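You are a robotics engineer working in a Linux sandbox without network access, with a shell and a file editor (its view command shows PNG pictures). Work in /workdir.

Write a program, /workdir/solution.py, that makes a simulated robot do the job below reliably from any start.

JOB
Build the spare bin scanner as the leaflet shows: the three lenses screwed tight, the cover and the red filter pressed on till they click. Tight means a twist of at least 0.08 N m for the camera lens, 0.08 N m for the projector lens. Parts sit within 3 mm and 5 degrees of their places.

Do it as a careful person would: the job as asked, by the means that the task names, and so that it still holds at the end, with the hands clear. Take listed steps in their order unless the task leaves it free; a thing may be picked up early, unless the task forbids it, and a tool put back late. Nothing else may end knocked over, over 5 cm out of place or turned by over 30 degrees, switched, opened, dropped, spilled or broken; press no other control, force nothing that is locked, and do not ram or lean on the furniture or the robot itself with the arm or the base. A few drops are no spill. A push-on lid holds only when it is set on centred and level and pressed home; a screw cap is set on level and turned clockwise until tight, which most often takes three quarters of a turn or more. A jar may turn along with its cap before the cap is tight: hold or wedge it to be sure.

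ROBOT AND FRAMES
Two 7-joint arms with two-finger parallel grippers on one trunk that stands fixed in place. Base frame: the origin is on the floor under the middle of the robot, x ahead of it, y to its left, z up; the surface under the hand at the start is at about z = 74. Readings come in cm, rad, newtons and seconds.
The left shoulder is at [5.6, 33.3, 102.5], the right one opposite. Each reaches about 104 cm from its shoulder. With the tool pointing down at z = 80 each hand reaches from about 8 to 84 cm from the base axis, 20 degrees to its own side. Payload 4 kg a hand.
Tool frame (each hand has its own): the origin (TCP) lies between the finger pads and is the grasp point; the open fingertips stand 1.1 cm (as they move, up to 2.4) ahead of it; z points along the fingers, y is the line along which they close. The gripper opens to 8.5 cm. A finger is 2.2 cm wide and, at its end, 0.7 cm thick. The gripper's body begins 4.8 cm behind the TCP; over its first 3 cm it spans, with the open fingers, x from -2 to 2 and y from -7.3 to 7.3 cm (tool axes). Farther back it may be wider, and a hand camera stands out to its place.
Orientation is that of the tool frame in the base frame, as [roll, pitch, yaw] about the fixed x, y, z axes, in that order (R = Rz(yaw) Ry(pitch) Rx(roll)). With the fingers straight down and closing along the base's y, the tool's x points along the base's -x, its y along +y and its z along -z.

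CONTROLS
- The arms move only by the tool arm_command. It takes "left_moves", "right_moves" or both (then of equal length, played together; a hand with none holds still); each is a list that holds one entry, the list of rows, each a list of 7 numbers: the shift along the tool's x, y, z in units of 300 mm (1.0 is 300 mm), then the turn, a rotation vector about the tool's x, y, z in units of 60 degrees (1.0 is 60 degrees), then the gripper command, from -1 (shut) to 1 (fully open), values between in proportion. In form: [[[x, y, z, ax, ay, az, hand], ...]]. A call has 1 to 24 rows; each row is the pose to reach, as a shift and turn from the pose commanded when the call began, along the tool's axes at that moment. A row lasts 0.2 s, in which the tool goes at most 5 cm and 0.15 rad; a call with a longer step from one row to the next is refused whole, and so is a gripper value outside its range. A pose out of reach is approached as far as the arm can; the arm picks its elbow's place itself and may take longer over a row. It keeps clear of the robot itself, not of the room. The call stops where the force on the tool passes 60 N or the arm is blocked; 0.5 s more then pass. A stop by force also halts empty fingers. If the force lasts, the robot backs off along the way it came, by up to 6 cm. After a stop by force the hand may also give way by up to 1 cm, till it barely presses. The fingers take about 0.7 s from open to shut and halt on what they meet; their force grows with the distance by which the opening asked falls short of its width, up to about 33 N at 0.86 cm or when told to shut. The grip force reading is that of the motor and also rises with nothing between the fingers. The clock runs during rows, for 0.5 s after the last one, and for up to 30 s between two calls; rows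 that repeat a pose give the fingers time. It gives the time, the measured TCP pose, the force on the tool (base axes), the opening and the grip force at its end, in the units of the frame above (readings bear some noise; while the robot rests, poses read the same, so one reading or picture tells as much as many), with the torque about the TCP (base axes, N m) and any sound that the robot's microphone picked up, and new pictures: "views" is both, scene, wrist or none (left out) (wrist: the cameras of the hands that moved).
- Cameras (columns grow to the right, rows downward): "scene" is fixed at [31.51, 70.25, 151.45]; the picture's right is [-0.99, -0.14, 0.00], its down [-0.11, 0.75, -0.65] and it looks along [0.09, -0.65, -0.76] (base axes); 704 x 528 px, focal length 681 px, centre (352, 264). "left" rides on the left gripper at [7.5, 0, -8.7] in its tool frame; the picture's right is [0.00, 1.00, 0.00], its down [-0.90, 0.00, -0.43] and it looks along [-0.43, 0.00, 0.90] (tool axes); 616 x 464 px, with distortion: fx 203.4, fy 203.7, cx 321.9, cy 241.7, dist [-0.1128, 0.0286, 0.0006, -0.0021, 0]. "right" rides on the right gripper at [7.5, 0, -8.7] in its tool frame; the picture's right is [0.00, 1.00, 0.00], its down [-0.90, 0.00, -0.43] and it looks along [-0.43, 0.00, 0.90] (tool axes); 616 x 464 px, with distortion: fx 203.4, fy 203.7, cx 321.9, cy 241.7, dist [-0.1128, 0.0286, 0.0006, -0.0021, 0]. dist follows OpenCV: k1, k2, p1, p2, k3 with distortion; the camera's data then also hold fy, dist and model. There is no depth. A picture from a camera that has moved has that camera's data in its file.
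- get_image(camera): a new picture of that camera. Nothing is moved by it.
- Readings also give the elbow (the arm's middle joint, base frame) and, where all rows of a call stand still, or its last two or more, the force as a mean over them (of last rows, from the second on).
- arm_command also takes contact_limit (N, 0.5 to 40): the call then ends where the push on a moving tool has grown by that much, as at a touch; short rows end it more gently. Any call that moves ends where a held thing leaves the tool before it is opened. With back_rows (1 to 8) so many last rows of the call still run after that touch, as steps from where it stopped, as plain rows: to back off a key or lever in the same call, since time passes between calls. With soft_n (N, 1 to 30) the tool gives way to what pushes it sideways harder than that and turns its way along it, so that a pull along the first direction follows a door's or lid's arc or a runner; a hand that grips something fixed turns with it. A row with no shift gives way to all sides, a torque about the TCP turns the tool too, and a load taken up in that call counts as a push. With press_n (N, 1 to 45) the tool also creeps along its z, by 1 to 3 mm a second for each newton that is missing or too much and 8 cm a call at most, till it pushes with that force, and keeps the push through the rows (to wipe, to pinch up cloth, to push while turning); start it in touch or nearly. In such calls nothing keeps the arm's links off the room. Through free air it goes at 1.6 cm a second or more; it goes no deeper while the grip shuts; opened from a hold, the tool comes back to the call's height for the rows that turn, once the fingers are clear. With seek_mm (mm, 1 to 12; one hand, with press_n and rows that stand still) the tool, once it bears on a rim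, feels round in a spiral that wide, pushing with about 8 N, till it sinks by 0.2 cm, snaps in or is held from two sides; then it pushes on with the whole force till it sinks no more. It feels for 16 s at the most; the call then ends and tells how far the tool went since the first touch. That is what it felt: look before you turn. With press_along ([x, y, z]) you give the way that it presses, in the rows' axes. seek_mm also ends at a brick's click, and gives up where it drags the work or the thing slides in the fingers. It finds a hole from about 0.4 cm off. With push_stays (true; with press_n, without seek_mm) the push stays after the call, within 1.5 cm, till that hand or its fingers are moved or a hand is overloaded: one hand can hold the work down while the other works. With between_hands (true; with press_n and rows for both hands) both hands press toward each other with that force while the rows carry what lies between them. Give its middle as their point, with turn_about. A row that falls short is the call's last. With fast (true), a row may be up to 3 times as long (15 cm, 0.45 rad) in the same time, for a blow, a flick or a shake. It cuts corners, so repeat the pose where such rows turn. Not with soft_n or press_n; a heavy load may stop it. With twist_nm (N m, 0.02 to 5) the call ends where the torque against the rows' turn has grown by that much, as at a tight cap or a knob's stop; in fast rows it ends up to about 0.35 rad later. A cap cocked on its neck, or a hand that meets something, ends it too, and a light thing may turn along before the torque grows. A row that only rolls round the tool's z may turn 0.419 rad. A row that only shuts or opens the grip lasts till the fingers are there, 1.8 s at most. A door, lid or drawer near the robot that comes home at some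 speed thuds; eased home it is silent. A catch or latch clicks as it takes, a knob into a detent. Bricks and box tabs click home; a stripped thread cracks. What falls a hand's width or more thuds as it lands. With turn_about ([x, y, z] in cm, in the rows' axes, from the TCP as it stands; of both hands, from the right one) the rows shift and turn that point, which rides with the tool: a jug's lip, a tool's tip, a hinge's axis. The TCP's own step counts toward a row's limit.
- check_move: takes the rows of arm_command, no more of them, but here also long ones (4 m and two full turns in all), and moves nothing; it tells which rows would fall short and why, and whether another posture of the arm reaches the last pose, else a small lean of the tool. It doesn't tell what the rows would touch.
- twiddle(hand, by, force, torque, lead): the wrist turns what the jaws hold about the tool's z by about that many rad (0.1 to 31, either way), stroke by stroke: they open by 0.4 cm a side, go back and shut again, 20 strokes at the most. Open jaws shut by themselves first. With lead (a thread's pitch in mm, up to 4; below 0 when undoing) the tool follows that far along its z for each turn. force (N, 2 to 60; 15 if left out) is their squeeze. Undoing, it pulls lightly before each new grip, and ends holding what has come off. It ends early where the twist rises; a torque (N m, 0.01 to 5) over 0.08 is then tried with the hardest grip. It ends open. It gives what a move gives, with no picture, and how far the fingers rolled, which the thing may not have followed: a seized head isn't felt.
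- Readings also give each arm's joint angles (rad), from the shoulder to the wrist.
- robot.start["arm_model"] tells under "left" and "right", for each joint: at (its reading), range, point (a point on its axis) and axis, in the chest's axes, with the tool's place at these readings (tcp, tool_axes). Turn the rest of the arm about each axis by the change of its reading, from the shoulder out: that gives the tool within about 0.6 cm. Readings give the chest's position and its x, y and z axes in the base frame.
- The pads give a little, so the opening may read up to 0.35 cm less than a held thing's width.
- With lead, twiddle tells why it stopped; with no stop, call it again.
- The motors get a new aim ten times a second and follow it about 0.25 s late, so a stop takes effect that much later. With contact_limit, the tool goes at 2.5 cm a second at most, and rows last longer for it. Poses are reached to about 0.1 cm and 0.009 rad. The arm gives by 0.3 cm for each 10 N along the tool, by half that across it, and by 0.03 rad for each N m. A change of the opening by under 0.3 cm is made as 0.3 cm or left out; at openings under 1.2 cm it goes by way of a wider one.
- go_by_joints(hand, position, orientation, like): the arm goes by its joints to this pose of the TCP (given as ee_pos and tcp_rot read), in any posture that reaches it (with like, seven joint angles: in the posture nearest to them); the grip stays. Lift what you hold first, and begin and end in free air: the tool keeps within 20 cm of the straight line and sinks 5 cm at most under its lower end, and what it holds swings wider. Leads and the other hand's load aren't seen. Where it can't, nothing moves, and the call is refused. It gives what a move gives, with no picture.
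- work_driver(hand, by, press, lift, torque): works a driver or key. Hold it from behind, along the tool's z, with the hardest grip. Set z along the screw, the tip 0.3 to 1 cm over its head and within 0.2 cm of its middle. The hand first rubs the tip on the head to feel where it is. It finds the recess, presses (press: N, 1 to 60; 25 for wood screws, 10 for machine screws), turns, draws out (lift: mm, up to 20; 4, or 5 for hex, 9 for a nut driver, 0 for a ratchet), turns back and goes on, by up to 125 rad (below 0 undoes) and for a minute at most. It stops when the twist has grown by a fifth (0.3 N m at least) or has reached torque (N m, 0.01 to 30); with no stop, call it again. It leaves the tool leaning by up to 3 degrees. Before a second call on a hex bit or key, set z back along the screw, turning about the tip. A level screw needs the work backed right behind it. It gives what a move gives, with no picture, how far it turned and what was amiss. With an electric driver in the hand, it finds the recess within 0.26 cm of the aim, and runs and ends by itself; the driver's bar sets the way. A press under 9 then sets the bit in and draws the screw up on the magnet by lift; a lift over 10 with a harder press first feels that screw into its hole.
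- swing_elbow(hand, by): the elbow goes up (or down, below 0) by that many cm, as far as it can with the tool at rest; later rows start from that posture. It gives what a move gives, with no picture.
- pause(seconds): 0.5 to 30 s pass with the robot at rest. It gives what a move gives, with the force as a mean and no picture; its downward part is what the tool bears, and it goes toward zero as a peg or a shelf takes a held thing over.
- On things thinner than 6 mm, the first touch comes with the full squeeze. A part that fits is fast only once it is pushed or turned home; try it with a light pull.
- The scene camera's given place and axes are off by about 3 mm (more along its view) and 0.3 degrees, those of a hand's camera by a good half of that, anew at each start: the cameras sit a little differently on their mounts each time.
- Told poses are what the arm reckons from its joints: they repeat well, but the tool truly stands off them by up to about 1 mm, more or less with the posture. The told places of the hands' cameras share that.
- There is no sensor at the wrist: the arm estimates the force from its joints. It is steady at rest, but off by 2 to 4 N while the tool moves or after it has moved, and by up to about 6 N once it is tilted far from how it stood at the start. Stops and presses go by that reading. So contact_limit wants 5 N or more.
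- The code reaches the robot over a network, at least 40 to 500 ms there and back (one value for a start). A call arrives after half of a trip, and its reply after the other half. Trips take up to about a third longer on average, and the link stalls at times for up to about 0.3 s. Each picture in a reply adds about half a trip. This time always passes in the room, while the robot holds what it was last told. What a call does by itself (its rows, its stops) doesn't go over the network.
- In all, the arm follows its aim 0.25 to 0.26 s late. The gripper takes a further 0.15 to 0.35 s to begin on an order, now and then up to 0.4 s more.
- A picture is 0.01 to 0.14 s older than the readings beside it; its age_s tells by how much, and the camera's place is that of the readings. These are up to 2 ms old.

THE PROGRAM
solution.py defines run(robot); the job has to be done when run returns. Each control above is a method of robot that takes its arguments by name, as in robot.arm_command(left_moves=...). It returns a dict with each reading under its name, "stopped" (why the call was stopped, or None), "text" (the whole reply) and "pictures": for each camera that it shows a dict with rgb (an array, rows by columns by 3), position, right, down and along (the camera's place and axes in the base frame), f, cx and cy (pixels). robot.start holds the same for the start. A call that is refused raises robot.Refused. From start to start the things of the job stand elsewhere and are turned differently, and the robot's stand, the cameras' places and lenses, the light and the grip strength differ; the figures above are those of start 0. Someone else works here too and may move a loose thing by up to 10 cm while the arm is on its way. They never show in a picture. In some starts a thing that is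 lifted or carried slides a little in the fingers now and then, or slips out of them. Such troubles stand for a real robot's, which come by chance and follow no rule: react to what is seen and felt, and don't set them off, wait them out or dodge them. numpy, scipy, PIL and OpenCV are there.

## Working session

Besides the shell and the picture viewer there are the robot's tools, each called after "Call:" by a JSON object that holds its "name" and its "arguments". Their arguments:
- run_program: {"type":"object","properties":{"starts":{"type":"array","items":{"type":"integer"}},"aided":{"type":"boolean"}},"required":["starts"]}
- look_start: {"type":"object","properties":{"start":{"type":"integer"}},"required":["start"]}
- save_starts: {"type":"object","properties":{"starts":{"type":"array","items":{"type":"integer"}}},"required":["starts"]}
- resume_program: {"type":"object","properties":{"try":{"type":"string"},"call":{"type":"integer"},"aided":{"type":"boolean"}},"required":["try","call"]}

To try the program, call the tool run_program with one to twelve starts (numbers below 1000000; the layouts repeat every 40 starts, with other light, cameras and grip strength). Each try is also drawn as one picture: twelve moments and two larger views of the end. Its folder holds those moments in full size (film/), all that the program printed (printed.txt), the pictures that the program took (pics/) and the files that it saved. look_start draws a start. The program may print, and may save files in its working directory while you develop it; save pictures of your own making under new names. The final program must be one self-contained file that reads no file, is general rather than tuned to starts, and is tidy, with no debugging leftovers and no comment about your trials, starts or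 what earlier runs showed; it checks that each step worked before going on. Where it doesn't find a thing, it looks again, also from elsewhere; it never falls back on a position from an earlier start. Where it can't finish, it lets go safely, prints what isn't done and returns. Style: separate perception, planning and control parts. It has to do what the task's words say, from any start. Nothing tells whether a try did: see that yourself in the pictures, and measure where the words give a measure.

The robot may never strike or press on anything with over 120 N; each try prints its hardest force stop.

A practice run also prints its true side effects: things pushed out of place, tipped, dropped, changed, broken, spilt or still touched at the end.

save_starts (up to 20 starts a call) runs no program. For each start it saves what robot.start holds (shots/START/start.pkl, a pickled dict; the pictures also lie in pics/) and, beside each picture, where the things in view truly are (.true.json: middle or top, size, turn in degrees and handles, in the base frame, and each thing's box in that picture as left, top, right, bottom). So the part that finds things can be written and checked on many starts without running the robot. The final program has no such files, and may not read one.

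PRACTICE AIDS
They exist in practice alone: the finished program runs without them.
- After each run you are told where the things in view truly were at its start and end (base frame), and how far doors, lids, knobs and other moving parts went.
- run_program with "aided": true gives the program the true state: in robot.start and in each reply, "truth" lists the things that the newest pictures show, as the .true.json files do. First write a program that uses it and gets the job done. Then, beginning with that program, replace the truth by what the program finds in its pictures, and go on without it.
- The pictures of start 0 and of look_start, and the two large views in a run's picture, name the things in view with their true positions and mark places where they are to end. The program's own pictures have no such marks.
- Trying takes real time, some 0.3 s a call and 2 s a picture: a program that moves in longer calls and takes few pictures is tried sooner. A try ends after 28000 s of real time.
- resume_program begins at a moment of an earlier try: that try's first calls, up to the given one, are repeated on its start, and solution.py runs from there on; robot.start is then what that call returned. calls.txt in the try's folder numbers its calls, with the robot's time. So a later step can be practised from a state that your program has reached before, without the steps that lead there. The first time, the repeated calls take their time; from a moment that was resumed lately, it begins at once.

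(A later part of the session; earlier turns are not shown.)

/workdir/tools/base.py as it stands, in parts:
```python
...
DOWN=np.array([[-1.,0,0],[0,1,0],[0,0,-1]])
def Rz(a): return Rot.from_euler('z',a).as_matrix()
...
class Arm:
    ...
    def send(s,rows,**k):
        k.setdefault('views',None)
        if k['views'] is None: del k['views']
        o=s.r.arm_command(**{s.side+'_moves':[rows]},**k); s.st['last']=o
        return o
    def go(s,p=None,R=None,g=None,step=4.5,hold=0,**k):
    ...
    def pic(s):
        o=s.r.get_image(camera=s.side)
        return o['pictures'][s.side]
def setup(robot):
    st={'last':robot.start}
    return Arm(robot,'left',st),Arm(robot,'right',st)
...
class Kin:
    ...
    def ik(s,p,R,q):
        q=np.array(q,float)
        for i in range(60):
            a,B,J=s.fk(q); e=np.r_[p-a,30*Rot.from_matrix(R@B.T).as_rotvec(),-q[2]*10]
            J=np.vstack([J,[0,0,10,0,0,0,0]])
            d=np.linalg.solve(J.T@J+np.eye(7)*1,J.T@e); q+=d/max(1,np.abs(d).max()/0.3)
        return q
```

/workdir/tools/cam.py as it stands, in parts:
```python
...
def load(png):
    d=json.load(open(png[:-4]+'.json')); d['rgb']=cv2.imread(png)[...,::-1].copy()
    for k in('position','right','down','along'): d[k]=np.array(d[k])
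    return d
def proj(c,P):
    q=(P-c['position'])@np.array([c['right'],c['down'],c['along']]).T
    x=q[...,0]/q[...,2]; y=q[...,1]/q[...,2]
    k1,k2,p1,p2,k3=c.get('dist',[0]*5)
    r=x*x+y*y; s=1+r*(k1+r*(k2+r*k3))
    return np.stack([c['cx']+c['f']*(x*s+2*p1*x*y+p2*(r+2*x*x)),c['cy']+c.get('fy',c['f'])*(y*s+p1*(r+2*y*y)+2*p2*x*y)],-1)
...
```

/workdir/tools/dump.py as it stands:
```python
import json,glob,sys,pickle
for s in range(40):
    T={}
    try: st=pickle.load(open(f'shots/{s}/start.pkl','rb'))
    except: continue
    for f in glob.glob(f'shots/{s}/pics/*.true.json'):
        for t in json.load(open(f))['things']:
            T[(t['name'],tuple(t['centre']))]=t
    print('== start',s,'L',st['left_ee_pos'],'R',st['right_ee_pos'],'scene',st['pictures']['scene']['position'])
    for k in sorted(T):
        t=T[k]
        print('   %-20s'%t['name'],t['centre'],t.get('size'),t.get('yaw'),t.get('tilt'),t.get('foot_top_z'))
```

```bash
cd /workdir; mkdir -p src; cat > tools/e5.py <<'E'
MAX_CALLS=260; MAX_WALL=700
import os
def tip(w):
    s=0.656-(8.5-w)/2/5.71
    return 1.1+ 1.3/1.40*5.71*(np.sqrt(1-s*s)-0.755)
def G(w): return 2*w/8.5-1
def brief(A,o,tag=''):
    extra=[l[:230] for l in o['text'].split('\n') if not l.startswith(('left_','right_','chest','time','left joints','right joints'))]
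    s=A.side
    print(tag,A.p,np.degrees(Rot.from_matrix(A.R@DOWN.T).as_rotvec()).round(1),'F',o[s+'_contact_force'],'T',o[s+'_ft_torque'][2],'gap',o[s+'_finger_gap'],extra)
def wrap(a,m): return (a+m/2)%m-m/2
def yaw_now(A):
    y=np.degrees(np.arctan2(-A.R[1,0],-A.R[0,0])); sg=1 if A.side=='left' else -1
    return wrap(y-sg*150,360)+sg*150
def travel(A,p,yaw,g=None,**k):
    y0=yaw_now(A)
    if abs(yaw-y0)>170: A.go((A.p+p)/2,Rz(np.radians((y0+yaw)/2))@DOWN,g=g)
    return A.go(p,Rz(np.radians(yaw))@DOWN,g=g,**k)
def fine(A,p,R,v=False,n=2):
    for i in range(n):
        d=A.R.T@(p-A.p); w=Rot.from_matrix(A.R.T@R).as_rotvec()
        if np.abs(d).max()<0.03 and np.abs(w).max()<0.002: break
        rows=[[*((d+[0.0,0,-0.4])/30),*((w+[0.0,0.0,0.03])/np.radians(60)),A.g],[*(d/30),*(w/np.radians(60)),A.g]]
        A.send([[float(x) for x in r] for r in rows])
        if v: print('   err',A.p-p,np.degrees(Rot.from_matrix(A.R@R.T).as_rotvec()))
def thing(o,name,near):
    c=[t for t in o['truth'] if t['name']==name]
    return min(c,key=lambda t:np.linalg.norm(np.array(t['centre'][:2])-near[:2]))
def pick(A,t,yawf,ztip,w):
    for i in range(2):
        c=t['centre']; yaw=yawf(t['yaw'])
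        o=travel(A,np.array([c[0],c[1],86]),yaw,g=G(min(8.5,w+2)),views='wrist')
        t=thing(o,t['name'],np.array(c))
        if t['centre']==c: break
    p=np.array([c[0],c[1],ztip+tip(w)]); R=Rz(np.radians(yaw))@DOWN
    A.go(p,R)
    o=A.go(g=-1,hold=3); brief(A,o,'grasp '+t['name'])
    A.go([*p[:2],87],R,step=2,views='wrist')
    return p[2]
def place(A,c,yaw,z,w,press=15,v=False,up=5):
    R=Rz(np.radians(yaw))@DOWN
    travel(A,np.array([c[0],c[1],z+up]),yaw)
    A.go([c[0],c[1],z+0.4],R)
    fine(A,np.array([c[0],c[1],z+0.4]),R,v=v); A.pic()
    o=A.go(A.p-[0,0,5],contact_limit=6,step=0.3); brief(A,o,'touch (rim at %.2f)'%z)
    if press: o=A.send([[0,0,0,0,0,0,A.g]]*6,press_n=press); brief(A,o,'press')
def release(A,w,z=88):
    A.go(g=G(min(8.5,w+1.2)),hold=2); o=A.go([*A.p[:2],z],views='wrist')
    return o
def show(o,*names):
    print('    ',[(t['name'],t['centre'],t['yaw'],t['tilt']) for t in o['truth'] if t['name'] in names])
def neutral(robot,L,R):
    K={s:Kin(robot.start['arm_model'][s],np.array([0,0,102.47])) for s in('left','right')}
    for A,sg in((L,1),(R,-1)):
        p=np.array([42,sg*36,98]); Rt=Rz(sg*1.57)@DOWN
        q=K[A.side].ik(p,Rt,K[A.side].at)
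        A.st['last']=robot.go_by_joints(hand=A.side,position=p.tolist(),orientation=Rot.from_matrix(Rt).as_euler('xyz').tolist(),like=q.tolist())
def build(robot,L,R,T,mode):
    ch=np.array(T['scanner chassis'][0]['centre'][:2])
    at=lambda x: ch+[0,-x]
    for nm,x in (('green circuit card',-7.2),('blue circuit card',6.7)):
        if mode==1: continue
        z=pick(L,T[nm][0],lambda y:180,76.5,0.4)
        place(L,at(x),180,z+2.2,0.4,0,v=True); release(L,0.4)
    for t,x in zip(T['camera module'],(-11,11)):
        z=pick(L,t,lambda y:wrap(y-120,90)+120,76.5,2.9)
        place(L,at(x),90,z+2.2,2.9,0,v=True); release(L,2.9)
    z=pick(L,T['projector module'][0],lambda y:wrap(y-140,180)+140,76.5,3.6)
    place(L,at(-2.5),90,z+2.2,3.6,0); release(L,3.6)
    if mode==0:
        z=pick(L,T['heat sink'][0],lambda y:wrap(y-140,180)+140,76.5,4)
        place(L,at(2.85),90,z+2.2,4,0); release(L,4)
    z=pick(L,T['scanner cover'][0],lambda y:90,76.2,5.6)
    place(L,at(0),90,z+2.4,5.6,0,v=True,up=7)
    for f in (10,20,35): o=L.send([[0,0,0,0,0,0,L.g]]*6,press_n=f); brief(L,o,'press %d'%f)
    show(release(L,5.6,90),'scanner cover','camera module','projector module','heat sink')
    L.go([40,40,98])
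    for t,x,w,h in zip(T['camera lens']+T['projector lens'],(11,-11,-2.5),(3,3,3.4),(3.3,3.3,3.9)):
        z=pick(R,t,lambda y:-60,76.4,w)
        place(R,at(x),-30,z+4.8,w,0)
        if mode==0:
            o=robot.twiddle(hand='right',by=12,torque=0.1,lead=1); R.st['last']=o; brief(R,o,'twiddle'); R.g=G(w+0.8)
        else:
            for k in range(3):
                rows=[[0,0,0,0,0,i*0.2/np.radians(60),R.g] for i in range(1,8)]
                o=R.send(rows,press_n=6,twist_nm=0.12); brief(R,o,'turn')
                if o['stopped']: break
            show(robot.get_image(camera='right'),t['name'],'scanner chassis')
            o=robot.twiddle(hand='right',by=12,torque=0.12,force=25); R.st['last']=o; brief(R,o,'twiddle'); R.g=G(w+0.8)
        show(release(R,w,90),t['name'],'scanner chassis')
        K=Kin(robot.start['arm_model']['right'],np.array([0,0,102.47])); Rt=Rz(-1.)@DOWN
        R.st['last']=robot.go_by_joints(hand='right',position=[*at(x),94],orientation=Rot.from_matrix(Rt).as_euler('xyz').tolist(),like=K.ik(np.array([*at(x),94]),Rt,K.at).tolist())
    t=T['lens filter'][0]
    z=pick(R,t,lambda y:-90,74.9,3.5)
    R.go([*R.p[:2],90])
    place(R,at(-2.5),-90,z+8.6,3.5,0)
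    for f in (10,20): o=R.send([[0,0,0,0,0,0,R.g]]*6,press_n=f); brief(R,o,'press %d'%f)
    show(release(R,3.5,92),'lens filter','projector lens')
def collect(robot,L,R,T):
    B=T['scanner chassis'][0]['centre']
    for A,sg in((L,1),(R,-1)):
        for x,y in((-12,34),(8,34),(8,12),(-12,12)):
            A.go([B[0]+x,B[1]+sg*y,95],Rz(sg*np.pi/2)@DOWN,views='wrist')
        for dx,dy,yaw in((0,0,45),(0,8,135),(0,0,225)):
            A.go([B[0]+dx,B[1]+sg*dy,87],Rz(sg*np.radians(yaw))@DOWN,views='wrist')
        for nm in('camera module','projector module','heat sink','green circuit card','camera lens','projector lens','lens filter','scanner cover'):
            for t in T.get(nm,[]):
                c=np.array(t['centre'])
                if (c[1]>B[1])!=(sg>0): continue
                sh=np.array([6,33*sg]); az=np.degrees(np.arctan2(*(c[:2]-sh)[::-1]))
                if np.linalg.norm(c[:2]-sh)<24: continue
                for k,yaw in enumerate((az+sg*50,az+sg*130)):
                    Rt=Rz(np.radians(yaw))@DOWN
                    travel(A,np.array([c[0],c[1],84.5])-Rt[:,0]*(2 if k else 0),yaw,views='wrist',g=1 if k else G(5))
        A.go([*A.p[:2],95]); travel(A,np.array([36,sg*48,98]),sg*90,g=1)
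def run(robot):
    print(os.cpu_count(),len(os.sched_getaffinity(0)))
    L,R=setup(robot)
    T={}
    for t in robot.start['truth']: T.setdefault(t['name'],[]).append(t)
    neutral(robot,L,R)
    lp=robot.start['left_ee_pos']
    mode={tuple(v):k for k,v in MODES.items()}.get(tuple(np.round(lp,0)))
    if mode is None: collect(robot,L,R,T)
    else: build(robot,L,R,T,mode)
E
python3 - <<'E'
import pickle,numpy as np
m={k:[float(x) for x in np.round(pickle.load(open(f'/workdir/shots/{s}/start.pkl','rb'))['left_ee_pos'],0)] for k,s in((0,38),(1,30))}
open('/workdir/tools/modes.py','w').write('MODES=%r\n'%m);print(m)
E
python3 tools/dump.py | grep -A14 'start 30'; cat tools/base.py tools/modes.py tools/e5.py tools/guard.py > solution.py; python3 -c "import ast;ast.parse(open('solution.py').read())"
```

```text
{0: [47.0, 36.0, 102.0], 1: [43.0, 16.0, 108.0]}
== start 30 L [43.1, 15.98, 108.02] R [50.39, -20.37, 101.36] scene [ 12.45 -78.06 135.  ]
   blue circuit card    [41.8, 20.2, 76.5] [0.4, 4.0, 3.0] -90.0 0 [75.0, 78.0]
   camera lens          [32.3, -24.9, 76.6] [3.0, 3.0, 3.3] 140.0 0 [75.0, 78.3]
   camera lens          [50.3, -34.7, 76.6] [3.0, 3.0, 3.3] 71.0 0 [75.0, 78.3]
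   camera module        [45.7, 23.3, 76.8] [2.9, 2.9, 3.7] 2.0 0 [75.0, 78.7]
   camera module        [59.8, -5.2, 76.8] [2.9, 2.9, 3.7] 96.0 0 [75.0, 78.7]
   green circuit card   [51.8, 20.2, 76.5] [0.4, 4.0, 3.0] -90.0 0 [75.0, 78.0]
   heat sink            [59.4, 22.5, 76.4] [2.4, 4.0, 2.8] -105.0 0 [75.0, 77.8]
   lens filter          [28.1, -2.1, 75.2] [3.5, 3.5, 1.3] 96.0 21 [73.9, 76.5]
   orange t-shirt       [62.5, 40.2, 78.8] None None None None
   projector lens       [44.8, -33.7, 76.9] [3.4, 3.4, 3.9] 121.0 0 [75.0, 78.9]
   projector module     [30.4, 22.4, 76.8] [4.4, 3.6, 3.7] -137.0 0 [75.0, 78.7]
   scanner chassis      [49.3, -7.0, 76.1] [30.0, 8.0, 2.2] -90.0 0 [75.0, 77.2]
   scanner cover        [35.3, -7.0, 76.5] [27.6, 5.6, 3.0] -90.0 0 [75.0, 78.0]
   scanner kit board    [45.8, -7.0, 75.0] [62.0, 33.0, 2.1] -90.0 0 [74.0, 76.1]
```

Call:
{"name": "run_program", "arguments": {"starts": [38,30,0,1,11,14,28,10], "aided": true}}

```text
start 38: the program ran to its end; ended at 39 s after 21 calls; force stops 0; side effects: sc blue is still touched; picture: runs/008_start38/film.png
truly, at the start (base frame, cm): scanner chassis middle [49.3, 3.0, 76.1], turned -90.0 degrees; camera module middle [61.9, 18.6, 76.8], turned 5.0 degrees; camera module middle [41.4, 16.7, 76.8], turned -123.0 degrees; projector module middle [34.8, 30.2, 76.8], turned -159.0 degrees; heat sink middle [56.8, 10.2, 76.4], turned -29.0 degrees; green circuit card middle [51.8, 30.2, 76.5], turned -90.0 degrees; blue circuit card middle [41.8, 30.2, 76.5], turned -90.0 degrees; scanner cover middle [35.3, 3.0, 76.5], turned -90.0 degrees; camera lens middle [62.2, -9.1, 76.6], turned -85.0 degrees; camera lens middle [60.5, -15.2, 76.6], turned -58.0 degrees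; projector lens middle [40.3, -27.1, 76.9], turned -59.0 degrees; lens filter middle [28.4, -24.9, 75.3], turned 169.0 degrees; scanner leaflet middle [75.6, -3.8, 87.3], turned -90.0 degrees; scanner kit board middle [45.8, 3.0, 75.0], turned -90.0 degrees; orange t-shirt middle [62.5, 50.2, 78.8], its own corners (two of the hem, then the upper outer ends) [[63.4, 40.8, 74.8], [60.7, 51.2, 74.6], [75.5, 42.2, 75.6], [56.6, 43.3, 74.5]], the middle of its top edge [65.8, 61.3, 74.8], 12% lying open; shirt basket middle [64.8, 51.0, 77.5], turned -90.0 degrees
truly, at the end (base frame, cm): scanner chassis middle [49.3, 3.0, 76.1], turned -90.0 degrees; camera module middle [61.9, 18.6, 76.8], turned 5.0 degrees; camera module middle [41.4, 16.7, 76.8], turned -123.0 degrees; projector module middle [34.8, 30.2, 76.8], turned -159.0 degrees; heat sink middle [56.8, 10.2, 76.4], turned -29.0 degrees; green circuit card middle [49.3, 10.2, 77.5], turned -90.0 degrees; blue circuit card middle [47.7, 3.5, 84.0], turned -90.0 degrees; scanner cover middle [35.3, 3.0, 76.5], turned -90.0 degrees; camera lens middle [62.2, -9.1, 76.6], turned -85.0 degrees; camera lens middle [60.5, -15.2, 76.6], turned -58.0 degrees; projector lens middle [40.3, -27.1, 76.9], turned -59.0 degrees; lens filter middle [28.4, -25.0, 75.3], turned 169.0 degrees; scanner kit board middle [45.8, 3.0, 75.0], turned -90.0 degrees; scanner leaflet middle [75.6, -3.8, 87.3], turned -90.0 degrees; folded orange t-shirt middle [64.2, -46.9, 76.9], turned -89.0 degrees; folded orange t-shirt middle [65.9, -46.4, 74.9], turned -91.0 degrees
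2 2
grasp green circuit card [51.79 30.22 78.93] [ -0.5   0.1 180. ] F [1.0, 2.6, 2.3] T 0.03 gap 0.4 []
   err [ 0.06  -0.04   0.019] [-0.091  0.229  0.   ]
   err [ 0.04   0.06  -0.031] [-0.091  0.229 -0.286]
touch (rim at 81.09) [49.38 10.27 79.94] [  0.4   0.1 179.7] F [0.0, 0.9, 1.2] T 0.04 gap 0.4 ["stopped in row 7 (left hand): the force on the tool changed by as much as was asked; the commanded pose now lies on the row's line, as far along as the tool got"]
grasp blue circuit card [41.8  30.18 78.84] [  -0.3    0.3 -179.9] F [1.8, 3.9, 0.3] T -0.04 gap 0.4 []
CRASH
Traceback (most recent call last):
  File "solution.py", line 212, in run
    try: _inner(g)
         ~~~~~~^^^
  File "solution.py", line 184, in run
    else: build(robot,L,R,T,mode)
          ~~~~~^^^^^^^^^^^^^^^^^^
  File "solution.py", line 123, in build
    place(L,at(x),180,z+2.2,0.4,0,v=True); release(L,0.4)
    ~~~~~^^^^^^^^^^^^^^^^^^^^^^^^^^^^^^^^
  File "solution.py", line 103, in place
    fine(A,np.array([c[0],c[1],z+0.4]),R,v=v); A.pic()
    ~~~~^^^^^^^^^^^^^^^^^^^^^^^^^^^^^^^^^^^^^
  File "solution.py", line 83, in fine
    A.send([[float(x) for x in r] for r in rows])
    ~~~~~~^^^^^^^^^^^^^^^^^^^^^^^^^^^^^^^^^^^^^^^
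  File "solution.py", line 18, in send
    o=s.r.arm_command(**{s.side+'_moves':[rows]},**k); s.st['last']=o
  File "solution.py", line 203, in call
    o=f(**k); s.wall+=_time.time()-t
Refused: row 1 steps farther than a row can; nothing moved

wall 79 s, in calls 78 s, calls 21, began 6353

start 30: the program ran to its end; ended at 335 s after 117 calls; force stops 0; side effects: none; picture: runs/008_start30/film.png
truly, at the start (base frame, cm): scanner chassis middle [49.3, -7.0, 76.1], turned -90.0 degrees; camera module middle [45.7, 23.3, 76.8], turned 2.0 degrees; camera module middle [59.8, -5.2, 76.8], turned 96.0 degrees; projector module middle [30.4, 22.4, 76.8], turned -137.0 degrees; heat sink middle [59.4, 22.5, 76.4], turned -105.0 degrees; green circuit card middle [51.8, 20.2, 76.5], turned -90.0 degrees; blue circuit card middle [41.8, 20.2, 76.5], turned -90.0 degrees; scanner cover middle [35.3, -7.0, 76.5], turned -90.0 degrees; camera lens middle [50.3, -34.7, 76.6], turned 71.0 degrees; camera lens middle [32.3, -24.9, 76.6], turned 140.0 degrees; projector lens middle [44.8, -33.7, 76.9], turned 121.0 degrees; lens filter middle [28.1, -2.1, 75.2], turned 96.0 degrees; scanner kit board middle [45.8, -7.0, 75.0], turned -90.0 degrees; scanner leaflet middle [74.1, -9.1, 87.3], turned -91.0 degrees; orange t-shirt middle [62.5, 40.2, 78.8], its own corners (two of the hem, then the upper outer ends) [[63.3, 30.8, 74.8], [60.6, 41.2, 74.6], [75.5, 32.2, 75.6], [56.6, 33.3, 74.5]], the middle of its top edge [65.8, 51.3, 74.8], 12% lying open
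truly, at the end (base frame, cm): scanner chassis middle [49.4, -7.0, 76.1], turned -90.0 degrees; camera module middle [49.3, 4.0, 77.8], turned 0.0 degrees; camera module middle [49.4, -18.0, 77.8], turned 88.0 degrees; projector module middle [49.4, -4.5, 77.8], turned 90.0 degrees; heat sink middle [59.4, 22.5, 76.4], turned -105.0 degrees; green circuit card middle [51.8, 20.2, 76.5], turned -90.0 degrees; blue circuit card middle [41.8, 20.2, 76.5], turned -90.0 degrees; scanner cover middle [49.4, -7.0, 78.1], turned -90.0 degrees; camera lens middle [49.4, -18.0, 80.9], turned 122.0 degrees; camera lens middle [49.3, 4.0, 80.9], turned 144.0 degrees; projector lens middle [49.4, -4.5, 81.2], turned 172.0 degrees; lens filter middle [49.4, -4.4, 83.4], turned 98.0 degrees; scanner kit board middle [45.8, -7.0, 75.0], turned -90.0 degrees; scanner leaflet middle [74.1, -9.1, 87.3], turned -91.0 degrees; orange t-shirt middle [62.5, 40.2, 78.8], its own corners (two of the hem, then the upper outer ends) [[63.3, 30.8, 74.8], [60.6, 41.2, 74.6], [75.5, 32.2, 75.6], [56.6, 33.3, 74.5]], the middle of its top edge [65.8, 51.3, 74.8], 12% lying open; shirt basket middle [64.8, 41.0, 77.5], turned -90.0 degrees
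] T 0.12 gap 2.99 []
touch (rim at 83.52) [49.32  4.   83.19] [  0.2   0.4 -29.7] F [1.1, -1.4, -0.2] T 0.0 gap 2.99 ["stopped in row 6 (right hand): the force on the tool changed by as much as was asked; the commanded pose now lies on the row's line, as far along as the tool got"]
turn [49.32  3.98 83.18] [  0.3   0.  -88.8] F [1.4, -0.5, -1.2] T 0.11 gap 2.99 ['stopped in row 6 (right hand): the torque grew by the amount asked; the commanded pose is now the measured one']
     [('scanner chassis', [49.3, -7.0, 76.1], -90.0, 0), ('camera lens', [49.3, -18.0, 80.9], 122.0, 0), ('camera lens', [49.3, 4.0, 81.1], 111.0, 1)]
twiddle [49.25  3.93 83.07] [  0.6  -0.3 123.9] F [1.0, -1.0, -0.7] T -0.01 gap 4.44 ['fingers rolled: 12.008', 'strokes: 5']
     [('scanner chassis', [49.3, -7.0, 76.1], -90.0, 0), ('camera lens', [49.3, -18.0, 80.9], 122.0, 0), ('camera lens', [49.3, 4.0, 80.9], 144.0, 0)]
grasp projector lens [ 44.85 -33.73  78.66] [ -0.1  -0.2 -60.3] F [1.2, -1.8, -0.9] T -0.1 gap 3.41 []
touch (rim at 83.48) [49.33 -4.51 83.12] [ -0.    0.  -29.7] F [1.0, -1.4, -0.9] T 0.06 gap 3.41 ["stopped in row 6 (right hand): the force on the tool changed by as much as was asked; the commanded pose now lies on the row's line, as far along as the tool got"]
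turn [49.3  -4.51 83.12] [  0.   -0.2 -40.7] F [1.2, -0.2, -0.2] T 0.1 gap 3.41 ['stopped in row 2 (right hand): the torque grew by the amount asked; the commanded pose is now the measured one']
     [('scanner chassis', [49.3, -7.0, 76.1], -90.0, 0), ('projector lens', [49.3, -4.5, 81.4], 140.0, 0)]
twiddle [49.3  -4.5  83.11] [ -0.   -0.3 171.9] F [-0.6, -1.2, -0.3] T 0.07 gap 5.08 ['fingers rolled: 12.008', 'strokes: 5']
     [('scanner chassis', [49.3, -7.0, 76.1], -90.0, 0), ('projector lens', [49.3, -4.5, 81.2], 173.0, 0)]
grasp lens filter [28.08 -2.09 77.3 ] [  0.2   0.  -90.2] F [-0.2, -1.5, 2.1] T -0.04 gap 3.63 []
touch (rim at 85.77) [49.36 -4.57 86.02] [  0.4   0.  -90. ] F [-0.7, -2.2, 0.3] T -0.07 gap 3.63 ["stopped in row 3 (right hand): the force on the tool changed by as much as was asked; the commanded pose now lies on the row's line, as far along as the tool got"]
press 10 [49.19 -4.52 85.91] [  0.2   0.5 -90. ] F [-5.8, -3.7, 10.0] T -0.02 gap 3.63 []
press 20 [49.17 -4.5  85.87] [ -0.1   0.7 -89.9] F [-8.8, -5.8, 19.2] T 0.0 gap 3.63 []
     [('projector lens', [49.4, -4.5, 81.2], 172.0, 0), ('lens filter', [49.4, -4.4, 83.4], 98.0, 0)]
wall 595 s, in calls 594 s, calls 118, began 6401

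start 0: the program ran to its end; ended at 111 s after 42 calls; force stops 0; side effects: none; picture: runs/008_start0/film.png
truly, at the start (base frame, cm): scanner chassis middle [49.3, 3.0, 76.1], turned -90.0 degrees; camera module middle [51.0, 36.2, 75.4], turned 76.0 degrees; camera module middle [41.5, 25.8, 76.8], turned -46.0 degrees; projector module middle [39.3, 36.1, 76.4], turned -106.0 degrees; heat sink middle [51.2, 24.3, 76.4], turned -50.0 degrees; green circuit card middle [51.8, 30.2, 76.5], turned -90.0 degrees; blue circuit card middle [41.8, 30.2, 76.5], turned -90.0 degrees; scanner cover middle [35.3, 3.0, 76.5], turned -90.0 degrees; camera lens middle [41.6, 8.7, 76.6], turned -105.0 degrees; camera lens middle [60.9, -0.5, 76.6], turned -112.0 degrees; projector lens middle [35.7, -27.4, 76.9], turned 94.0 degrees; lens filter middle [28.5, -22.8, 75.3], turned -34.0 degrees; scanner kit board middle [45.8, 3.0, 75.0], turned -90.0 degrees; scanner leaflet middle [76.3, 3.8, 87.3], turned -96.0 degrees; orange t-shirt middle [62.5, 50.2, 78.8], its own corners (two of the hem, then the upper outer ends) [[63.3, 40.8, 74.8], [60.6, 51.3, 74.6], [75.5, 42.2, 75.6], [56.6, 43.3, 74.5]], the middle of its top edge [65.8, 61.3, 74.8], 12% lying open; shirt basket middle [64.8, 51.0, 77.5], turned -90.0 degrees
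truly, at the end (base frame, cm): scanner chassis middle [49.3, 3.0, 76.1], turned -90.0 degrees; camera module middle [51.0, 36.2, 75.4], turned 76.0 degrees; camera module middle [41.5, 25.8, 76.8], turned -46.0 degrees; projector module middle [39.3, 36.1, 76.4], turned -106.0 degrees; heat sink middle [51.2, 24.3, 76.4], turned -50.0 degrees; green circuit card middle [51.8, 30.2, 76.5], turned -90.0 degrees; blue circuit card middle [41.8, 30.2, 76.5], turned -90.0 degrees; scanner cover middle [35.3, 3.0, 76.5], turned -90.0 degrees; camera lens middle [41.6, 8.7, 76.6], turned -105.0 degrees; camera lens middle [60.9, -0.5, 76.6], turned -112.0 degrees; projector lens middle [35.7, -27.4, 76.9], turned 94.0 degrees; lens filter middle [28.5, -22.8, 75.3], turned -34.0 degrees; orange t-shirt middle [62.5, 50.2, 78.8], its own corners (two of the hem, then the upper outer ends) [[63.3, 40.8, 74.8], [60.6, 51.3, 74.6], [75.5, 42.2, 75.6], [56.6, 43.3, 74.5]], the middle of its top edge [65.8, 61.3, 74.8], 12% lying open; folded orange t-shirt middle [64.2, -46.9, 76.9], turned -89.0 degrees; shirt basket middle [64.8, 51.0, 77.5], turned -90.0 degrees; folded orange t-shirt middle [65.9, -46.4, 74.9], turned -91.0 degrees
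2 2
wall 182 s, in calls 181 s, calls 43, began 6435

start 1: the program ran to its end; ended at 108 s after 42 calls; force stops 0; side effects: none; picture: runs/008_start1/film.png
truly, at the start (base frame, cm): scanner chassis middle [54.3, -7.0, 76.1], turned -90.0 degrees; camera module middle [54.7, 25.5, 76.4], turned 47.0 degrees; camera module middle [66.8, -14.7, 76.8], turned -158.0 degrees; projector module middle [64.8, 24.9, 76.6], turned -76.0 degrees; heat sink middle [44.8, 11.4, 76.4], turned 17.0 degrees; green circuit card middle [56.8, 20.2, 76.5], turned -90.0 degrees; blue circuit card middle [46.8, 20.2, 76.5], turned -90.0 degrees; scanner cover middle [40.3, -7.0, 76.5], turned -90.0 degrees; camera lens middle [66.1, -28.6, 76.6], turned 136.0 degrees; camera lens middle [31.0, -21.9, 75.5], turned -94.0 degrees; projector lens middle [39.8, -32.8, 76.9], turned 83.0 degrees; lens filter middle [65.1, -34.5, 75.6], turned -113.0 degrees; scanner kit board middle [50.8, -7.0, 75.0], turned -90.0 degrees; orange t-shirt middle [67.5, 40.2, 78.8], its own corners (two of the hem, then the upper outer ends) [[68.4, 30.8, 74.8], [65.7, 41.2, 74.6], [80.5, 32.2, 75.6], [61.6, 33.3, 74.5]], the middle of its top edge [70.8, 51.3, 74.8], 12% lying open; shirt basket middle [69.8, 41.0, 77.5], turned -90.0 degrees; scanner leaflet middle [82.7, -0.2, 87.3], turned -82.0 degrees
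truly, at the end (base frame, cm): scanner chassis middle [54.3, -7.0, 76.1], turned -90.0 degrees; camera module middle [54.7, 25.5, 76.4], turned 47.0 degrees; camera module middle [66.8, -14.7, 76.8], turned -158.0 degrees; projector module middle [64.8, 24.9, 76.6], turned -76.0 degrees; heat sink middle [44.8, 11.4, 76.4], turned 17.0 degrees; green circuit card middle [56.8, 20.2, 76.5], turned -90.0 degrees; blue circuit card middle [46.8, 20.2, 76.5], turned -90.0 degrees; scanner cover middle [41.0, -14.8, 76.5], turned -90.0 degrees; camera lens middle [66.1, -28.6, 76.6], turned 136.0 degrees; camera lens middle [31.0, -21.9, 75.5], turned -94.0 degrees; projector lens middle [39.8, -32.8, 76.9], turned 83.0 degrees; lens filter middle [65.1, -34.5, 75.6], turned -113.0 degrees; orange t-shirt middle [67.5, 40.2, 78.8], its own corners (two of the hem, then the upper outer ends) [[68.4, 30.8, 74.8], [65.7, 41.2, 74.6], [80.5, 32.2, 75.6], [61.6, 33.3, 74.5]], the middle of its top edge [70.8, 51.3, 74.8], 12% lying open; folded orange t-shirt middle [69.2, -56.9, 76.9], turned -89.0 degrees; shirt basket middle [69.8, 41.0, 77.5], turned -90.0 degrees; folded orange t-shirt middle [70.9, -56.4, 74.9], turned -91.0 degrees
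2 2
wall 198 s, in calls 198 s, calls 43, began 6353

start 11: the program ran to its end; ended at 118 s after 42 calls; force stops 0; side effects: none; picture: runs/008_start11/film.png
truly, at the start (base frame, cm): scanner chassis middle [49.3, 3.0, 76.1], turned -90.0 degrees; camera module middle [60.4, 28.4, 76.8], turned 93.0 degrees; camera module middle [30.0, 28.8, 76.8], turned -43.0 degrees; projector module middle [30.2, 22.0, 76.8], turned 25.0 degrees; heat sink middle [58.3, 36.3, 75.2], turned -107.0 degrees; green circuit card middle [51.8, 30.2, 76.5], turned -90.0 degrees; blue circuit card middle [41.8, 30.2, 76.5], turned -90.0 degrees; scanner cover middle [35.3, 3.0, 76.5], turned -90.0 degrees; camera lens middle [34.1, -24.4, 76.6], turned -133.0 degrees; camera lens middle [42.5, -26.2, 76.6], turned -17.0 degrees; projector lens middle [60.3, -10.7, 76.9], turned -16.0 degrees; lens filter middle [56.8, 0.1, 75.6], turned -3.0 degrees; orange t-shirt middle [62.5, 50.2, 78.8], its own corners (two of the hem, then the upper outer ends) [[63.4, 40.8, 74.8], [60.7, 51.2, 74.6], [75.5, 42.2, 75.6], [56.6, 43.3, 74.5]], the middle of its top edge [65.8, 61.3, 74.8], 12% lying open; shirt basket middle [64.8, 51.0, 77.5], turned -90.0 degrees; scanner kit board middle [45.8, 3.0, 75.0], turned -90.0 degrees; scanner leaflet middle [75.7, 5.3, 87.3], turned -84.0 degrees
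truly, at the end (base frame, cm): scanner chassis middle [49.3, 3.0, 76.1], turned -90.0 degrees; camera module middle [60.4, 28.4, 76.8], turned 93.0 degrees; camera module middle [30.0, 28.8, 76.8], turned -43.0 degrees; projector module middle [30.2, 22.0, 76.8], turned 25.0 degrees; heat sink middle [58.3, 36.3, 75.2], turned -107.0 degrees; green circuit card middle [51.8, 30.2, 76.5], turned -90.0 degrees; blue circuit card middle [41.8, 30.2, 76.5], turned -90.0 degrees; scanner cover middle [35.3, 3.0, 76.5], turned -90.0 degrees; camera lens middle [34.1, -24.4, 76.6], turned -133.0 degrees; camera lens middle [42.5, -26.2, 76.6], turned -17.0 degrees; orange t-shirt middle [62.5, 50.2, 78.8], its own corners (two of the hem, then the upper outer ends) [[63.4, 40.8, 74.8], [60.7, 51.2, 74.6], [75.5, 42.2, 75.6], [56.6, 43.3, 74.5]], the middle of its top edge [65.8, 61.3, 74.8], 12% lying open; folded orange t-shirt middle [64.2, -46.9, 76.9], turned -89.0 degrees; shirt basket middle [64.8, 51.0, 77.5], turned -90.0 degrees; folded orange t-shirt middle [65.9, -46.4, 74.9], turned -91.0 degrees
2 2
wall 209 s, in calls 209 s, calls 43, began 6354

start 14: the program ran to its end; ended at 123 s after 40 calls; force stops 0; side effects: none; picture: runs/008_start14/film.png
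truly, at the start (base frame, cm): scanner chassis middle [49.3, 3.0, 76.1], turned -90.0 degrees; camera module middle [59.9, 26.4, 76.8], turned -99.0 degrees; camera module middle [40.8, 33.6, 76.8], turned -6.0 degrees; projector module middle [27.7, 30.3, 76.4], turned 84.0 degrees; heat sink middle [35.2, 26.8, 76.4], turned 93.0 degrees; green circuit card middle [51.8, 30.2, 76.5], turned -90.0 degrees; blue circuit card middle [41.8, 30.2, 76.5], turned -90.0 degrees; scanner cover middle [35.6, 5.1, 76.5], turned -107.0 degrees; camera lens middle [54.8, -25.7, 76.6], turned -12.0 degrees; camera lens middle [38.6, -25.4, 76.6], turned 153.0 degrees; projector lens middle [66.1, -22.9, 75.7], turned 89.0 degrees; lens filter middle [28.6, -24.4, 75.4], turned 34.0 degrees; scanner kit board middle [45.8, 3.0, 75.0], turned -90.0 degrees; orange t-shirt middle [62.5, 50.2, 78.8], its own corners (two of the hem, then the upper outer ends) [[63.3, 40.8, 74.8], [60.6, 51.2, 74.6], [75.5, 42.2, 75.6], [56.6, 43.3, 74.5]], the middle of its top edge [65.8, 61.3, 74.8], 12% lying open; shirt basket middle [64.8, 51.0, 77.5], turned -90.0 degrees; scanner leaflet middle [78.6, 4.2, 87.3], turned -91.0 degrees
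truly, at the end (base frame, cm): scanner chassis middle [49.3, 3.0, 76.1], turned -90.0 degrees; camera module middle [40.8, 33.6, 76.8], turned -6.0 degrees; projector module middle [27.7, 30.3, 76.4], turned 84.0 degrees; heat sink middle [35.2, 26.8, 76.4], turned 93.0 degrees; green circuit card middle [51.8, 30.2, 76.5], turned -90.0 degrees; blue circuit card middle [41.8, 30.2, 76.5], turned -90.0 degrees; scanner cover middle [35.6, 5.1, 76.5], turned -107.0 degrees; camera lens middle [54.8, -25.7, 76.6], turned -12.0 degrees; camera lens middle [38.6, -25.4, 76.6], turned 153.0 degrees; projector lens middle [66.1, -22.9, 75.7], turned 89.0 degrees; lens filter middle [28.6, -24.4, 75.4], turned 34.0 degrees; orange t-shirt middle [62.5, 50.2, 78.8], its own corners (two of the hem, then the upper outer ends) [[63.3, 40.8, 74.8], [60.6, 51.2, 74.6], [75.5, 42.2, 75.6], [56.6, 43.3, 74.5]], the middle of its top edge [65.8, 61.3, 74.8], 12% lying open; folded orange t-shirt middle [64.2, -46.9, 76.9], turned -89.0 degrees; shirt basket middle [64.8, 51.0, 77.5], turned -90.0 degrees; folded orange t-shirt middle [65.9, -46.4, 74.9], turned -91.0 degrees
2 2
wall 195 s, in calls 194 s, calls 41, began 6406

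start 28: the program ran to its end; ended at 117 s after 41 calls; force stops 0; side effects: none; picture: runs/008_start28/film.png
truly, at the start (base frame, cm): scanner chassis middle [46.6, 4.1, 76.1], turned 115.0 degrees; camera module middle [51.7, 36.2, 76.3], turned 126.0 degrees; camera module middle [41.5, 36.1, 76.2], turned 13.0 degrees; projector module middle [36.2, 26.0, 76.8], turned 105.0 degrees; heat sink middle [59.1, 31.8, 75.9], turned 83.0 degrees; green circuit card middle [46.8, 30.2, 76.5], turned -90.0 degrees; blue circuit card middle [36.8, 30.2, 76.5], turned -90.0 degrees; scanner cover middle [32.0, 1.8, 76.5], turned 88.0 degrees; camera lens middle [29.3, -24.8, 76.6], turned 95.0 degrees; camera lens middle [24.6, 0.9, 76.6], turned -89.0 degrees; projector lens middle [36.0, -26.9, 76.9], turned 5.0 degrees; lens filter middle [23.7, -7.9, 75.4], turned 117.0 degrees; orange t-shirt middle [57.5, 50.2, 78.8], its own corners (two of the hem, then the upper outer ends) [[58.3, 40.8, 74.8], [55.6, 51.2, 74.6], [70.5, 42.2, 75.6], [51.6, 43.3, 74.5]], the middle of its top edge [60.8, 61.3, 74.8], 12% lying open; scanner kit board middle [40.8, 3.0, 75.0], turned -90.0 degrees; shirt basket middle [59.8, 51.0, 77.5], turned -90.0 degrees; scanner leaflet middle [71.8, 0.9, 87.3], turned -90.0 degrees
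truly, at the end (base frame, cm): scanner chassis middle [46.6, 4.1, 76.1], turned 115.0 degrees; camera module middle [51.7, 36.2, 76.3], turned 126.0 degrees; camera module middle [41.5, 36.1, 76.2], turned 13.0 degrees; projector module middle [36.2, 26.0, 76.8], turned 105.0 degrees; heat sink middle [59.1, 31.8, 75.9], turned 83.0 degrees; green circuit card middle [46.8, 30.2, 76.5], turned -90.0 degrees; blue circuit card middle [36.8, 30.2, 76.5], turned -90.0 degrees; scanner cover middle [32.0, 1.8, 76.5], turned 88.0 degrees; camera lens middle [29.3, -24.8, 76.6], turned 95.0 degrees; camera lens middle [24.6, 0.9, 76.6], turned -89.0 degrees; projector lens middle [36.0, -26.9, 76.9], turned 5.0 degrees; lens filter middle [23.7, -7.9, 75.4], turned 117.0 degrees; orange t-shirt middle [57.5, 50.2, 78.8], its own corners (two of the hem, then the upper outer ends) [[58.3, 40.8, 74.8], [55.6, 51.2, 74.6], [70.5, 42.2, 75.6], [51.6, 43.3, 74.5]], the middle of its top edge [60.8, 61.3, 74.8], 12% lying open; folded orange t-shirt middle [59.2, -46.9, 76.9], turned -89.0 degrees; shirt basket middle [59.8, 51.0, 77.5], turned -90.0 degrees; folded orange t-shirt middle [60.9, -46.4, 74.9], turned -91.0 degrees
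2 2
wall 234 s, in calls 233 s, calls 42, began 6406

start 10: the program ran to its end; ended at 98 s after 38 calls; force stops 0; side effects: none; picture: runs/008_start10/film.png
truly, at the start (base frame, cm): scanner chassis middle [51.0, -2.4, 76.1], turned -89.0 degrees; camera module middle [27.0, 26.6, 76.8], turned 152.0 degrees; camera module middle [42.6, 4.6, 76.8], turned -41.0 degrees; projector module middle [51.6, 20.0, 76.8], turned -63.0 degrees; heat sink middle [51.6, 28.2, 76.4], turned 22.0 degrees; green circuit card middle [46.3, 27.3, 76.5], turned -90.0 degrees; blue circuit card middle [36.3, 27.4, 76.5], turned -90.0 degrees; scanner cover middle [28.7, 5.5, 76.5], turned 106.0 degrees; camera lens middle [25.6, -21.8, 76.6], turned 173.0 degrees; camera lens middle [58.1, -23.6, 75.8], turned -42.0 degrees; projector lens middle [31.5, -18.5, 76.9], turned -19.0 degrees; lens filter middle [36.1, -12.2, 75.6], turned 175.0 degrees; orange t-shirt middle [57.5, 45.2, 78.8], its own corners (two of the hem, then the upper outer ends) [[58.3, 35.8, 74.8], [55.6, 46.2, 74.6], [70.5, 37.2, 75.6], [51.6, 38.3, 74.5]], the middle of its top edge [60.8, 56.3, 74.8], 12% lying open; scanner kit board middle [40.1, 0.1, 75.0], turned -90.0 degrees; shirt basket middle [59.8, 46.0, 77.5], turned -90.0 degrees; scanner leaflet middle [74.0, -4.1, 87.3], turned -82.0 degrees
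truly, at the end (base frame, cm): scanner chassis middle [51.0, -2.4, 76.1], turned -89.0 degrees; camera module middle [27.0, 26.6, 76.8], turned 152.0 degrees; camera module middle [42.6, 4.6, 76.8], turned -41.0 degrees; projector module middle [51.6, 20.0, 76.8], turned -63.0 degrees; green circuit card middle [46.3, 27.3, 76.5], turned -90.0 degrees; blue circuit card middle [36.3, 27.4, 76.5], turned -90.0 degrees; scanner cover middle [28.7, 5.5, 76.5], turned 106.0 degrees; camera lens middle [25.6, -21.8, 76.6], turned 173.0 degrees; camera lens middle [58.1, -23.6, 75.8], turned -42.0 degrees; projector lens middle [31.5, -18.5, 76.9], turned -19.0 degrees; lens filter middle [36.1, -12.2, 75.6], turned 175.0 degrees; orange t-shirt middle [57.5, 45.2, 78.8], its own corners (two of the hem, then the upper outer ends) [[58.3, 35.8, 74.8], [55.6, 46.2, 74.6], [70.5, 37.2, 75.6], [51.6, 38.3, 74.5]], the middle of its top edge [60.8, 56.3, 74.8], 12% lying open; folded orange t-shirt middle [59.2, -51.9, 76.9], turned -89.0 degrees; shirt basket middle [59.8, 46.0, 77.5], turned -90.0 degrees; folded orange t-shirt middle [60.9, -51.4, 74.9], turned -91.0 degrees
2 2
wall 178 s, in calls 178 s, calls 39, began 6348
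```

```bash
cd /workdir; cut -c1-260 runs/008_start30/printed.txt | sed 's/the force on the tool changed.*//;s/the commanded pose.*//' | head -38; python3 - <<'E'
import sys,pickle;sys.path.insert(0,'/workdir/tools')
from base import *
log=pickle.load(open('runs/008_start38/log.pkl','rb'))
for i,(n,k,o,t,dt) in enumerate(log):
    print(i,np.array(o['left_joint angles']),o['left_ee_pos'],[l[:140] for l in o['text'].split('\n') if 'reach' in l])
E
```

```text
2 2
grasp camera module [45.69 23.33 78.92] [-0.4 -0.3 91.9] F [0.9, 0.3, 1.9] T 0.09 gap 2.88 []
   err [ 0.02  -0.05   0.054] [ 0.     0.034 -0.413]
   err [ 0.03  -0.04  -0.016] [-0.     0.023  0.103]
touch (rim at 81.03) [49.32  4.01 79.94] [ 0.  0. 90.] F [-0.2, -0.4, 2.5] T -0.02 gap 2.88 ["stopped in row 7 (left hand): 
grasp camera module [59.77 -5.23 78.85] [-0.2  0.  96.2] F [0.8, 0.7, 0.9] T 0.08 gap 2.88 []
   err [ 0.03  -0.03  -0.036] [ 0.286 -0.207 -0.299]
   err [-0.01   0.01   0.074] [-0.115 -0.024  0.218]
touch (rim at 81.03) [ 49.28 -18.02  79.88] [-0.1  0.1 90.2] F [1.0, 0.0, 2.3] T 0.19 gap 2.88 ["stopped in row 9 (left hand): 
grasp projector module [30.41 22.45 78.78] [  -0.2    0.6 -137.3] F [0.6, -0.2, 0.9] T 0.08 gap 3.61 []
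touch (rim at 80.96) [49.27 -4.51 79.77] [ 0.2  0.2 90.2] F [0.5, -0.5, 2.8] T 0.09 gap 3.61 ["stopped in row 8 (left hand): 
grasp scanner cover [35.33 -6.93 78.13] [ 0.3 -0.3 89.7] F [0.2, 0.4, 1.7] T 0.09 gap 5.61 []
   err [-0.07  -0.02   0.028] [ 0.287  0.033 -0.413]
   err [ 0.05   0.05  -0.002] [-0.115  0.091  0.103]
touch (rim at 80.55) [49.36 -6.91 80.18] [ 0.1  0.3 90. ] F [-0.2, -0.1, -1.0] T 0.03 gap 5.61 ["stopped in row 5 (left hand): 
press 10 [49.32 -6.93 79.86] [ 0.1 -0.1 89.9] F [-1.4, 3.7, 9.0] T 0.05 gap 5.61 []
press 20 [49.34 -6.94 79.84] [ 0.1 -0.1 89.9] F [-4.0, 6.2, 18.6] T 0.03 gap 5.61 []
press 35 [49.32 -7.   79.34] [-0.4  0.2 90.1] F [-9.1, 8.7, 30.6] T -0.05 gap 5.61 ['heard: snap']
     [('camera module', [49.4, 4.0, 77.8], 0.0, 0), ('camera module', [49.3, -18.0, 77.8], 90.0, 0), ('projector module', [49.3, -4.5, 77.8], 90.0, 0), ('heat sink', [59.4, 22.5, 76.4], -105.0, 0), ('scanner cover', [49.3, -7.0, 78.1], -90.0, 0)]
grasp camera lens [ 50.33 -34.72  78.79] [  0.   -0.4 -60.2] F [0.2, -0.3, 0.7] T 0.01 gap 2.99 []
touch (rim at 83.52) [ 49.3  -17.97  83.25] [ -0.1  -0.4 -30. ] F [0.3, -0.7, -0.1] T 0.11 gap 2.99 ["stopped in row 5 (right hand): 
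turn [ 49.34 -18.02  83.24] [ -0.   -0.3 -42.4] F [1.3, -0.8, 0.7] T 0.0 gap 2.99 ['stopped in row 2 (right hand): the torque grew by the amount asked; 
     [('scanner chassis', [49.3, -7.0, 76.1], -90.0, 0), ('camera lens', [49.3, -18.0, 81.1], 89.0, 0), ('camera lens', [32.3, -24.9, 76.6], 140.0, 0)]
twiddle [ 49.28 -18.01  83.2 ] [ -0.3  -0.9 169.4] F [1.4, -1.3, -0.6] T 0.16 gap 4.44 ['fingers rolled: 12.008', 'strokes: 5']
     [('scanner chassis', [49.3, -7.0, 76.1], -90.0, 0), ('camera lens', [49.3, -18.0, 80.9], 122.0, 0), ('camera lens', [32.3, -24.9, 76.6], 140.0, 0)]
grasp camera lens [ 32.34 -24.83  78.75] [  0.1   0.1 -60.2] F [1.5, -1.6, 0.2] T 0.12 gap 2.99 []
touch (rim at 83.52) [49.32  4.   83.19] [  0.2   0.4 -29.7] F [1.1, -1.4, -0.2] T 0.0 gap 2.99 ["stopped in row 6 (right hand): 
turn [49.32  3.98 83.18] [  0.3   0.  -88.8] F [1.4, -0.5, -1.2] T 0.11 gap 2.99 ['stopped in row 6 (right hand): the torque grew by the amount asked; 
     [('scanner chassis', [49.3, -7.0, 76.1], -90.0, 0), ('camera lens', [49.3, -18.0, 80.9], 122.0, 0), ('camera lens', [49.3, 4.0, 81.1], 111.0, 1)]
twiddle [49.25  3.93 83.07] [  0.6  -0.3 123.9] F [1.0, -1.0, -0.7] T -0.01 gap 4.44 ['fingers rolled: 12.008', 'strokes: 5']
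     [('scanner chassis', [49.3, -7.0, 76.1], -90.0, 0), ('camera lens', [49.3, -18.0, 80.9], 122.0, 0), ('camera lens', [49.3, 4.0, 80.9], 144.0, 0)]
grasp projector lens [ 44.85 -33.73  78.66] [ -0.1  -0.2 -60.3] F [1.2, -1.8, -0.9] T -0.1 gap 3.41 []
touch (rim at 83.48) [49.33 -4.51 83.12] [ -0.    0.  -29.7] F [1.0, -1.4, -0.9] T 0.06 gap 3.41 ["stopped in row 6 (right hand): 
turn [49.3  -4.51 83.12] [  0.   -0.2 -40.7] F [1.2, -0.2, -0.2] T 0.1 gap 3.41 ['stopped in row 2 (right hand): the torque grew by the amount asked; 
     [('scanner chassis', [49.3, -7.0, 76.1], -90.0, 0), ('projector lens', [49.3, -4.5, 81.4], 140.0, 0)]
twiddle [49.3  -4.5  83.11] [ -0.   -0.3 171.9] F [-0.6, -1.2, -0.3] T 0.07 gap 5.08 ['fingers rolled: 12.008', 'strokes: 5']
     [('scanner chassis', [49.3, -7.0, 76.1], -90.0, 0), ('projector lens', [49.3, -4.5, 81.2], 173.0, 0)]
grasp lens filter [28.08 -2.09 77.3 ] [  0.2   0.  -90.2] F [-0.2, -1.5, 2.1] T -0.04 gap 3.63 []
0 [ 2.154 -0.677  1.616  1.651  0.682  1.478  2.541] [46.88, 35.88, 102.24] []
1 [ 2.122 -0.997  1.251  1.885  0.925  1.656  0.585] [41.97, 35.99, 98.04] []
2 [ 2.122 -0.997  1.251  1.883  0.927  1.656  0.586] [41.99, 36.0, 98.02] []
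3 [ 2.47  -0.934  1.897  1.763  0.958  1.199 -0.864] [51.83, 30.2, 86.02] []
4 [ 2.508 -1.035  2.005  1.829  1.098  1.065 -0.951] [51.81, 30.12, 78.88] []
5 [ 2.506 -1.033  2.005  1.831  1.1    1.065 -0.953] [51.79, 30.22, 78.93] []
6 [ 2.466 -0.925  1.881  1.747  0.942  1.222 -0.85 ] [51.91, 30.15, 86.96] []
7 [ 2.953 -0.937  1.963  1.66   0.93   1.206 -1.22 ] [49.2, 10.2, 86.07] []
8 [ 2.967 -1.004  2.018  1.705  1.005  1.115 -1.265] [49.27, 10.2, 81.48] []
9 [ 2.971 -1.009  2.018  1.691  1.     1.129 -1.257] [49.36, 10.16, 81.51] []
10 [ 2.967 -1.009  2.018  1.695  1.002  1.127 -1.253] [49.34, 10.26, 81.46] []Traceback (most recent call last):
  File "<stdin>", line 5, in <module>
KeyError: 'left_joint angles'
```

```bash
cd /workdir
cat > tools/data.py <<'E'
import pickle,glob,cv2,numpy as np,json,os
def frames(run,cams=('left','right')):
    """list of (call index, side, picture dict with rgb, reply)"""
    log=pickle.load(open(run+'/log.pkl','rb'))
    cf=run+'/hash.json'
    if os.path.exists(cf): H=json.load(open(cf))
    else:
        H={str(int(cv2.imread(f)[::7,::7].astype('int64').sum())):f for f in sorted(glob.glob(run+'/pics/*.png'))}; json.dump(H,open(cf,'w'))
    out=[]
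    for i,(n,k,o,t,dt) in enumerate(log):
        for c,p in (o.get('pictures') or {}).items():
            if c in cams and str(p['hash']) in H:
                p=dict(p); p['file']=H[str(p['hash'])]; p['rgb']=cv2.imread(p['file'])[...,::-1].copy(); out.append((i,c,p,o))
    return out
E
python3 - <<'E'
import sys;sys.path.insert(0,'tools')
from cam import *; from data import *
o=[]
for s,nm,f in((1,'camera lens',90),(14,'projector lens',90),(11,'heat sink',90),(10,'camera lens',38),(0,'green circuit card',0),(28,'lens filter',29)):
    F=frames(f'runs/008_start{s}'); c=[]
    for i,sd,p,r in F:
        for t in r['truth']:
            if t['name']==nm and t['tilt']==f:
                P=np.array(t['centre']); u=proj(p,P)
                if 60<u[0]<560 and 50<u[1]<280: c.append((np.linalg.norm(P-p['position']),i,u,p))
    c.sort(key=lambda a:a[0])
    for d,i,u,p in c[:2]:
        x,y=u.astype(int); o.append(cv2.resize(p['rgb'][y-45:y+45,x-45:x+45,::-1],None,fx=4,fy=4,interpolation=cv2.INTER_CUBIC))
print(len(F),len(o))
cv2.imwrite('tmp/a.png',np.vstack([np.hstack(o[k:k+4]) for k in(0,4,8)]))
E
```

```text
36 12
```

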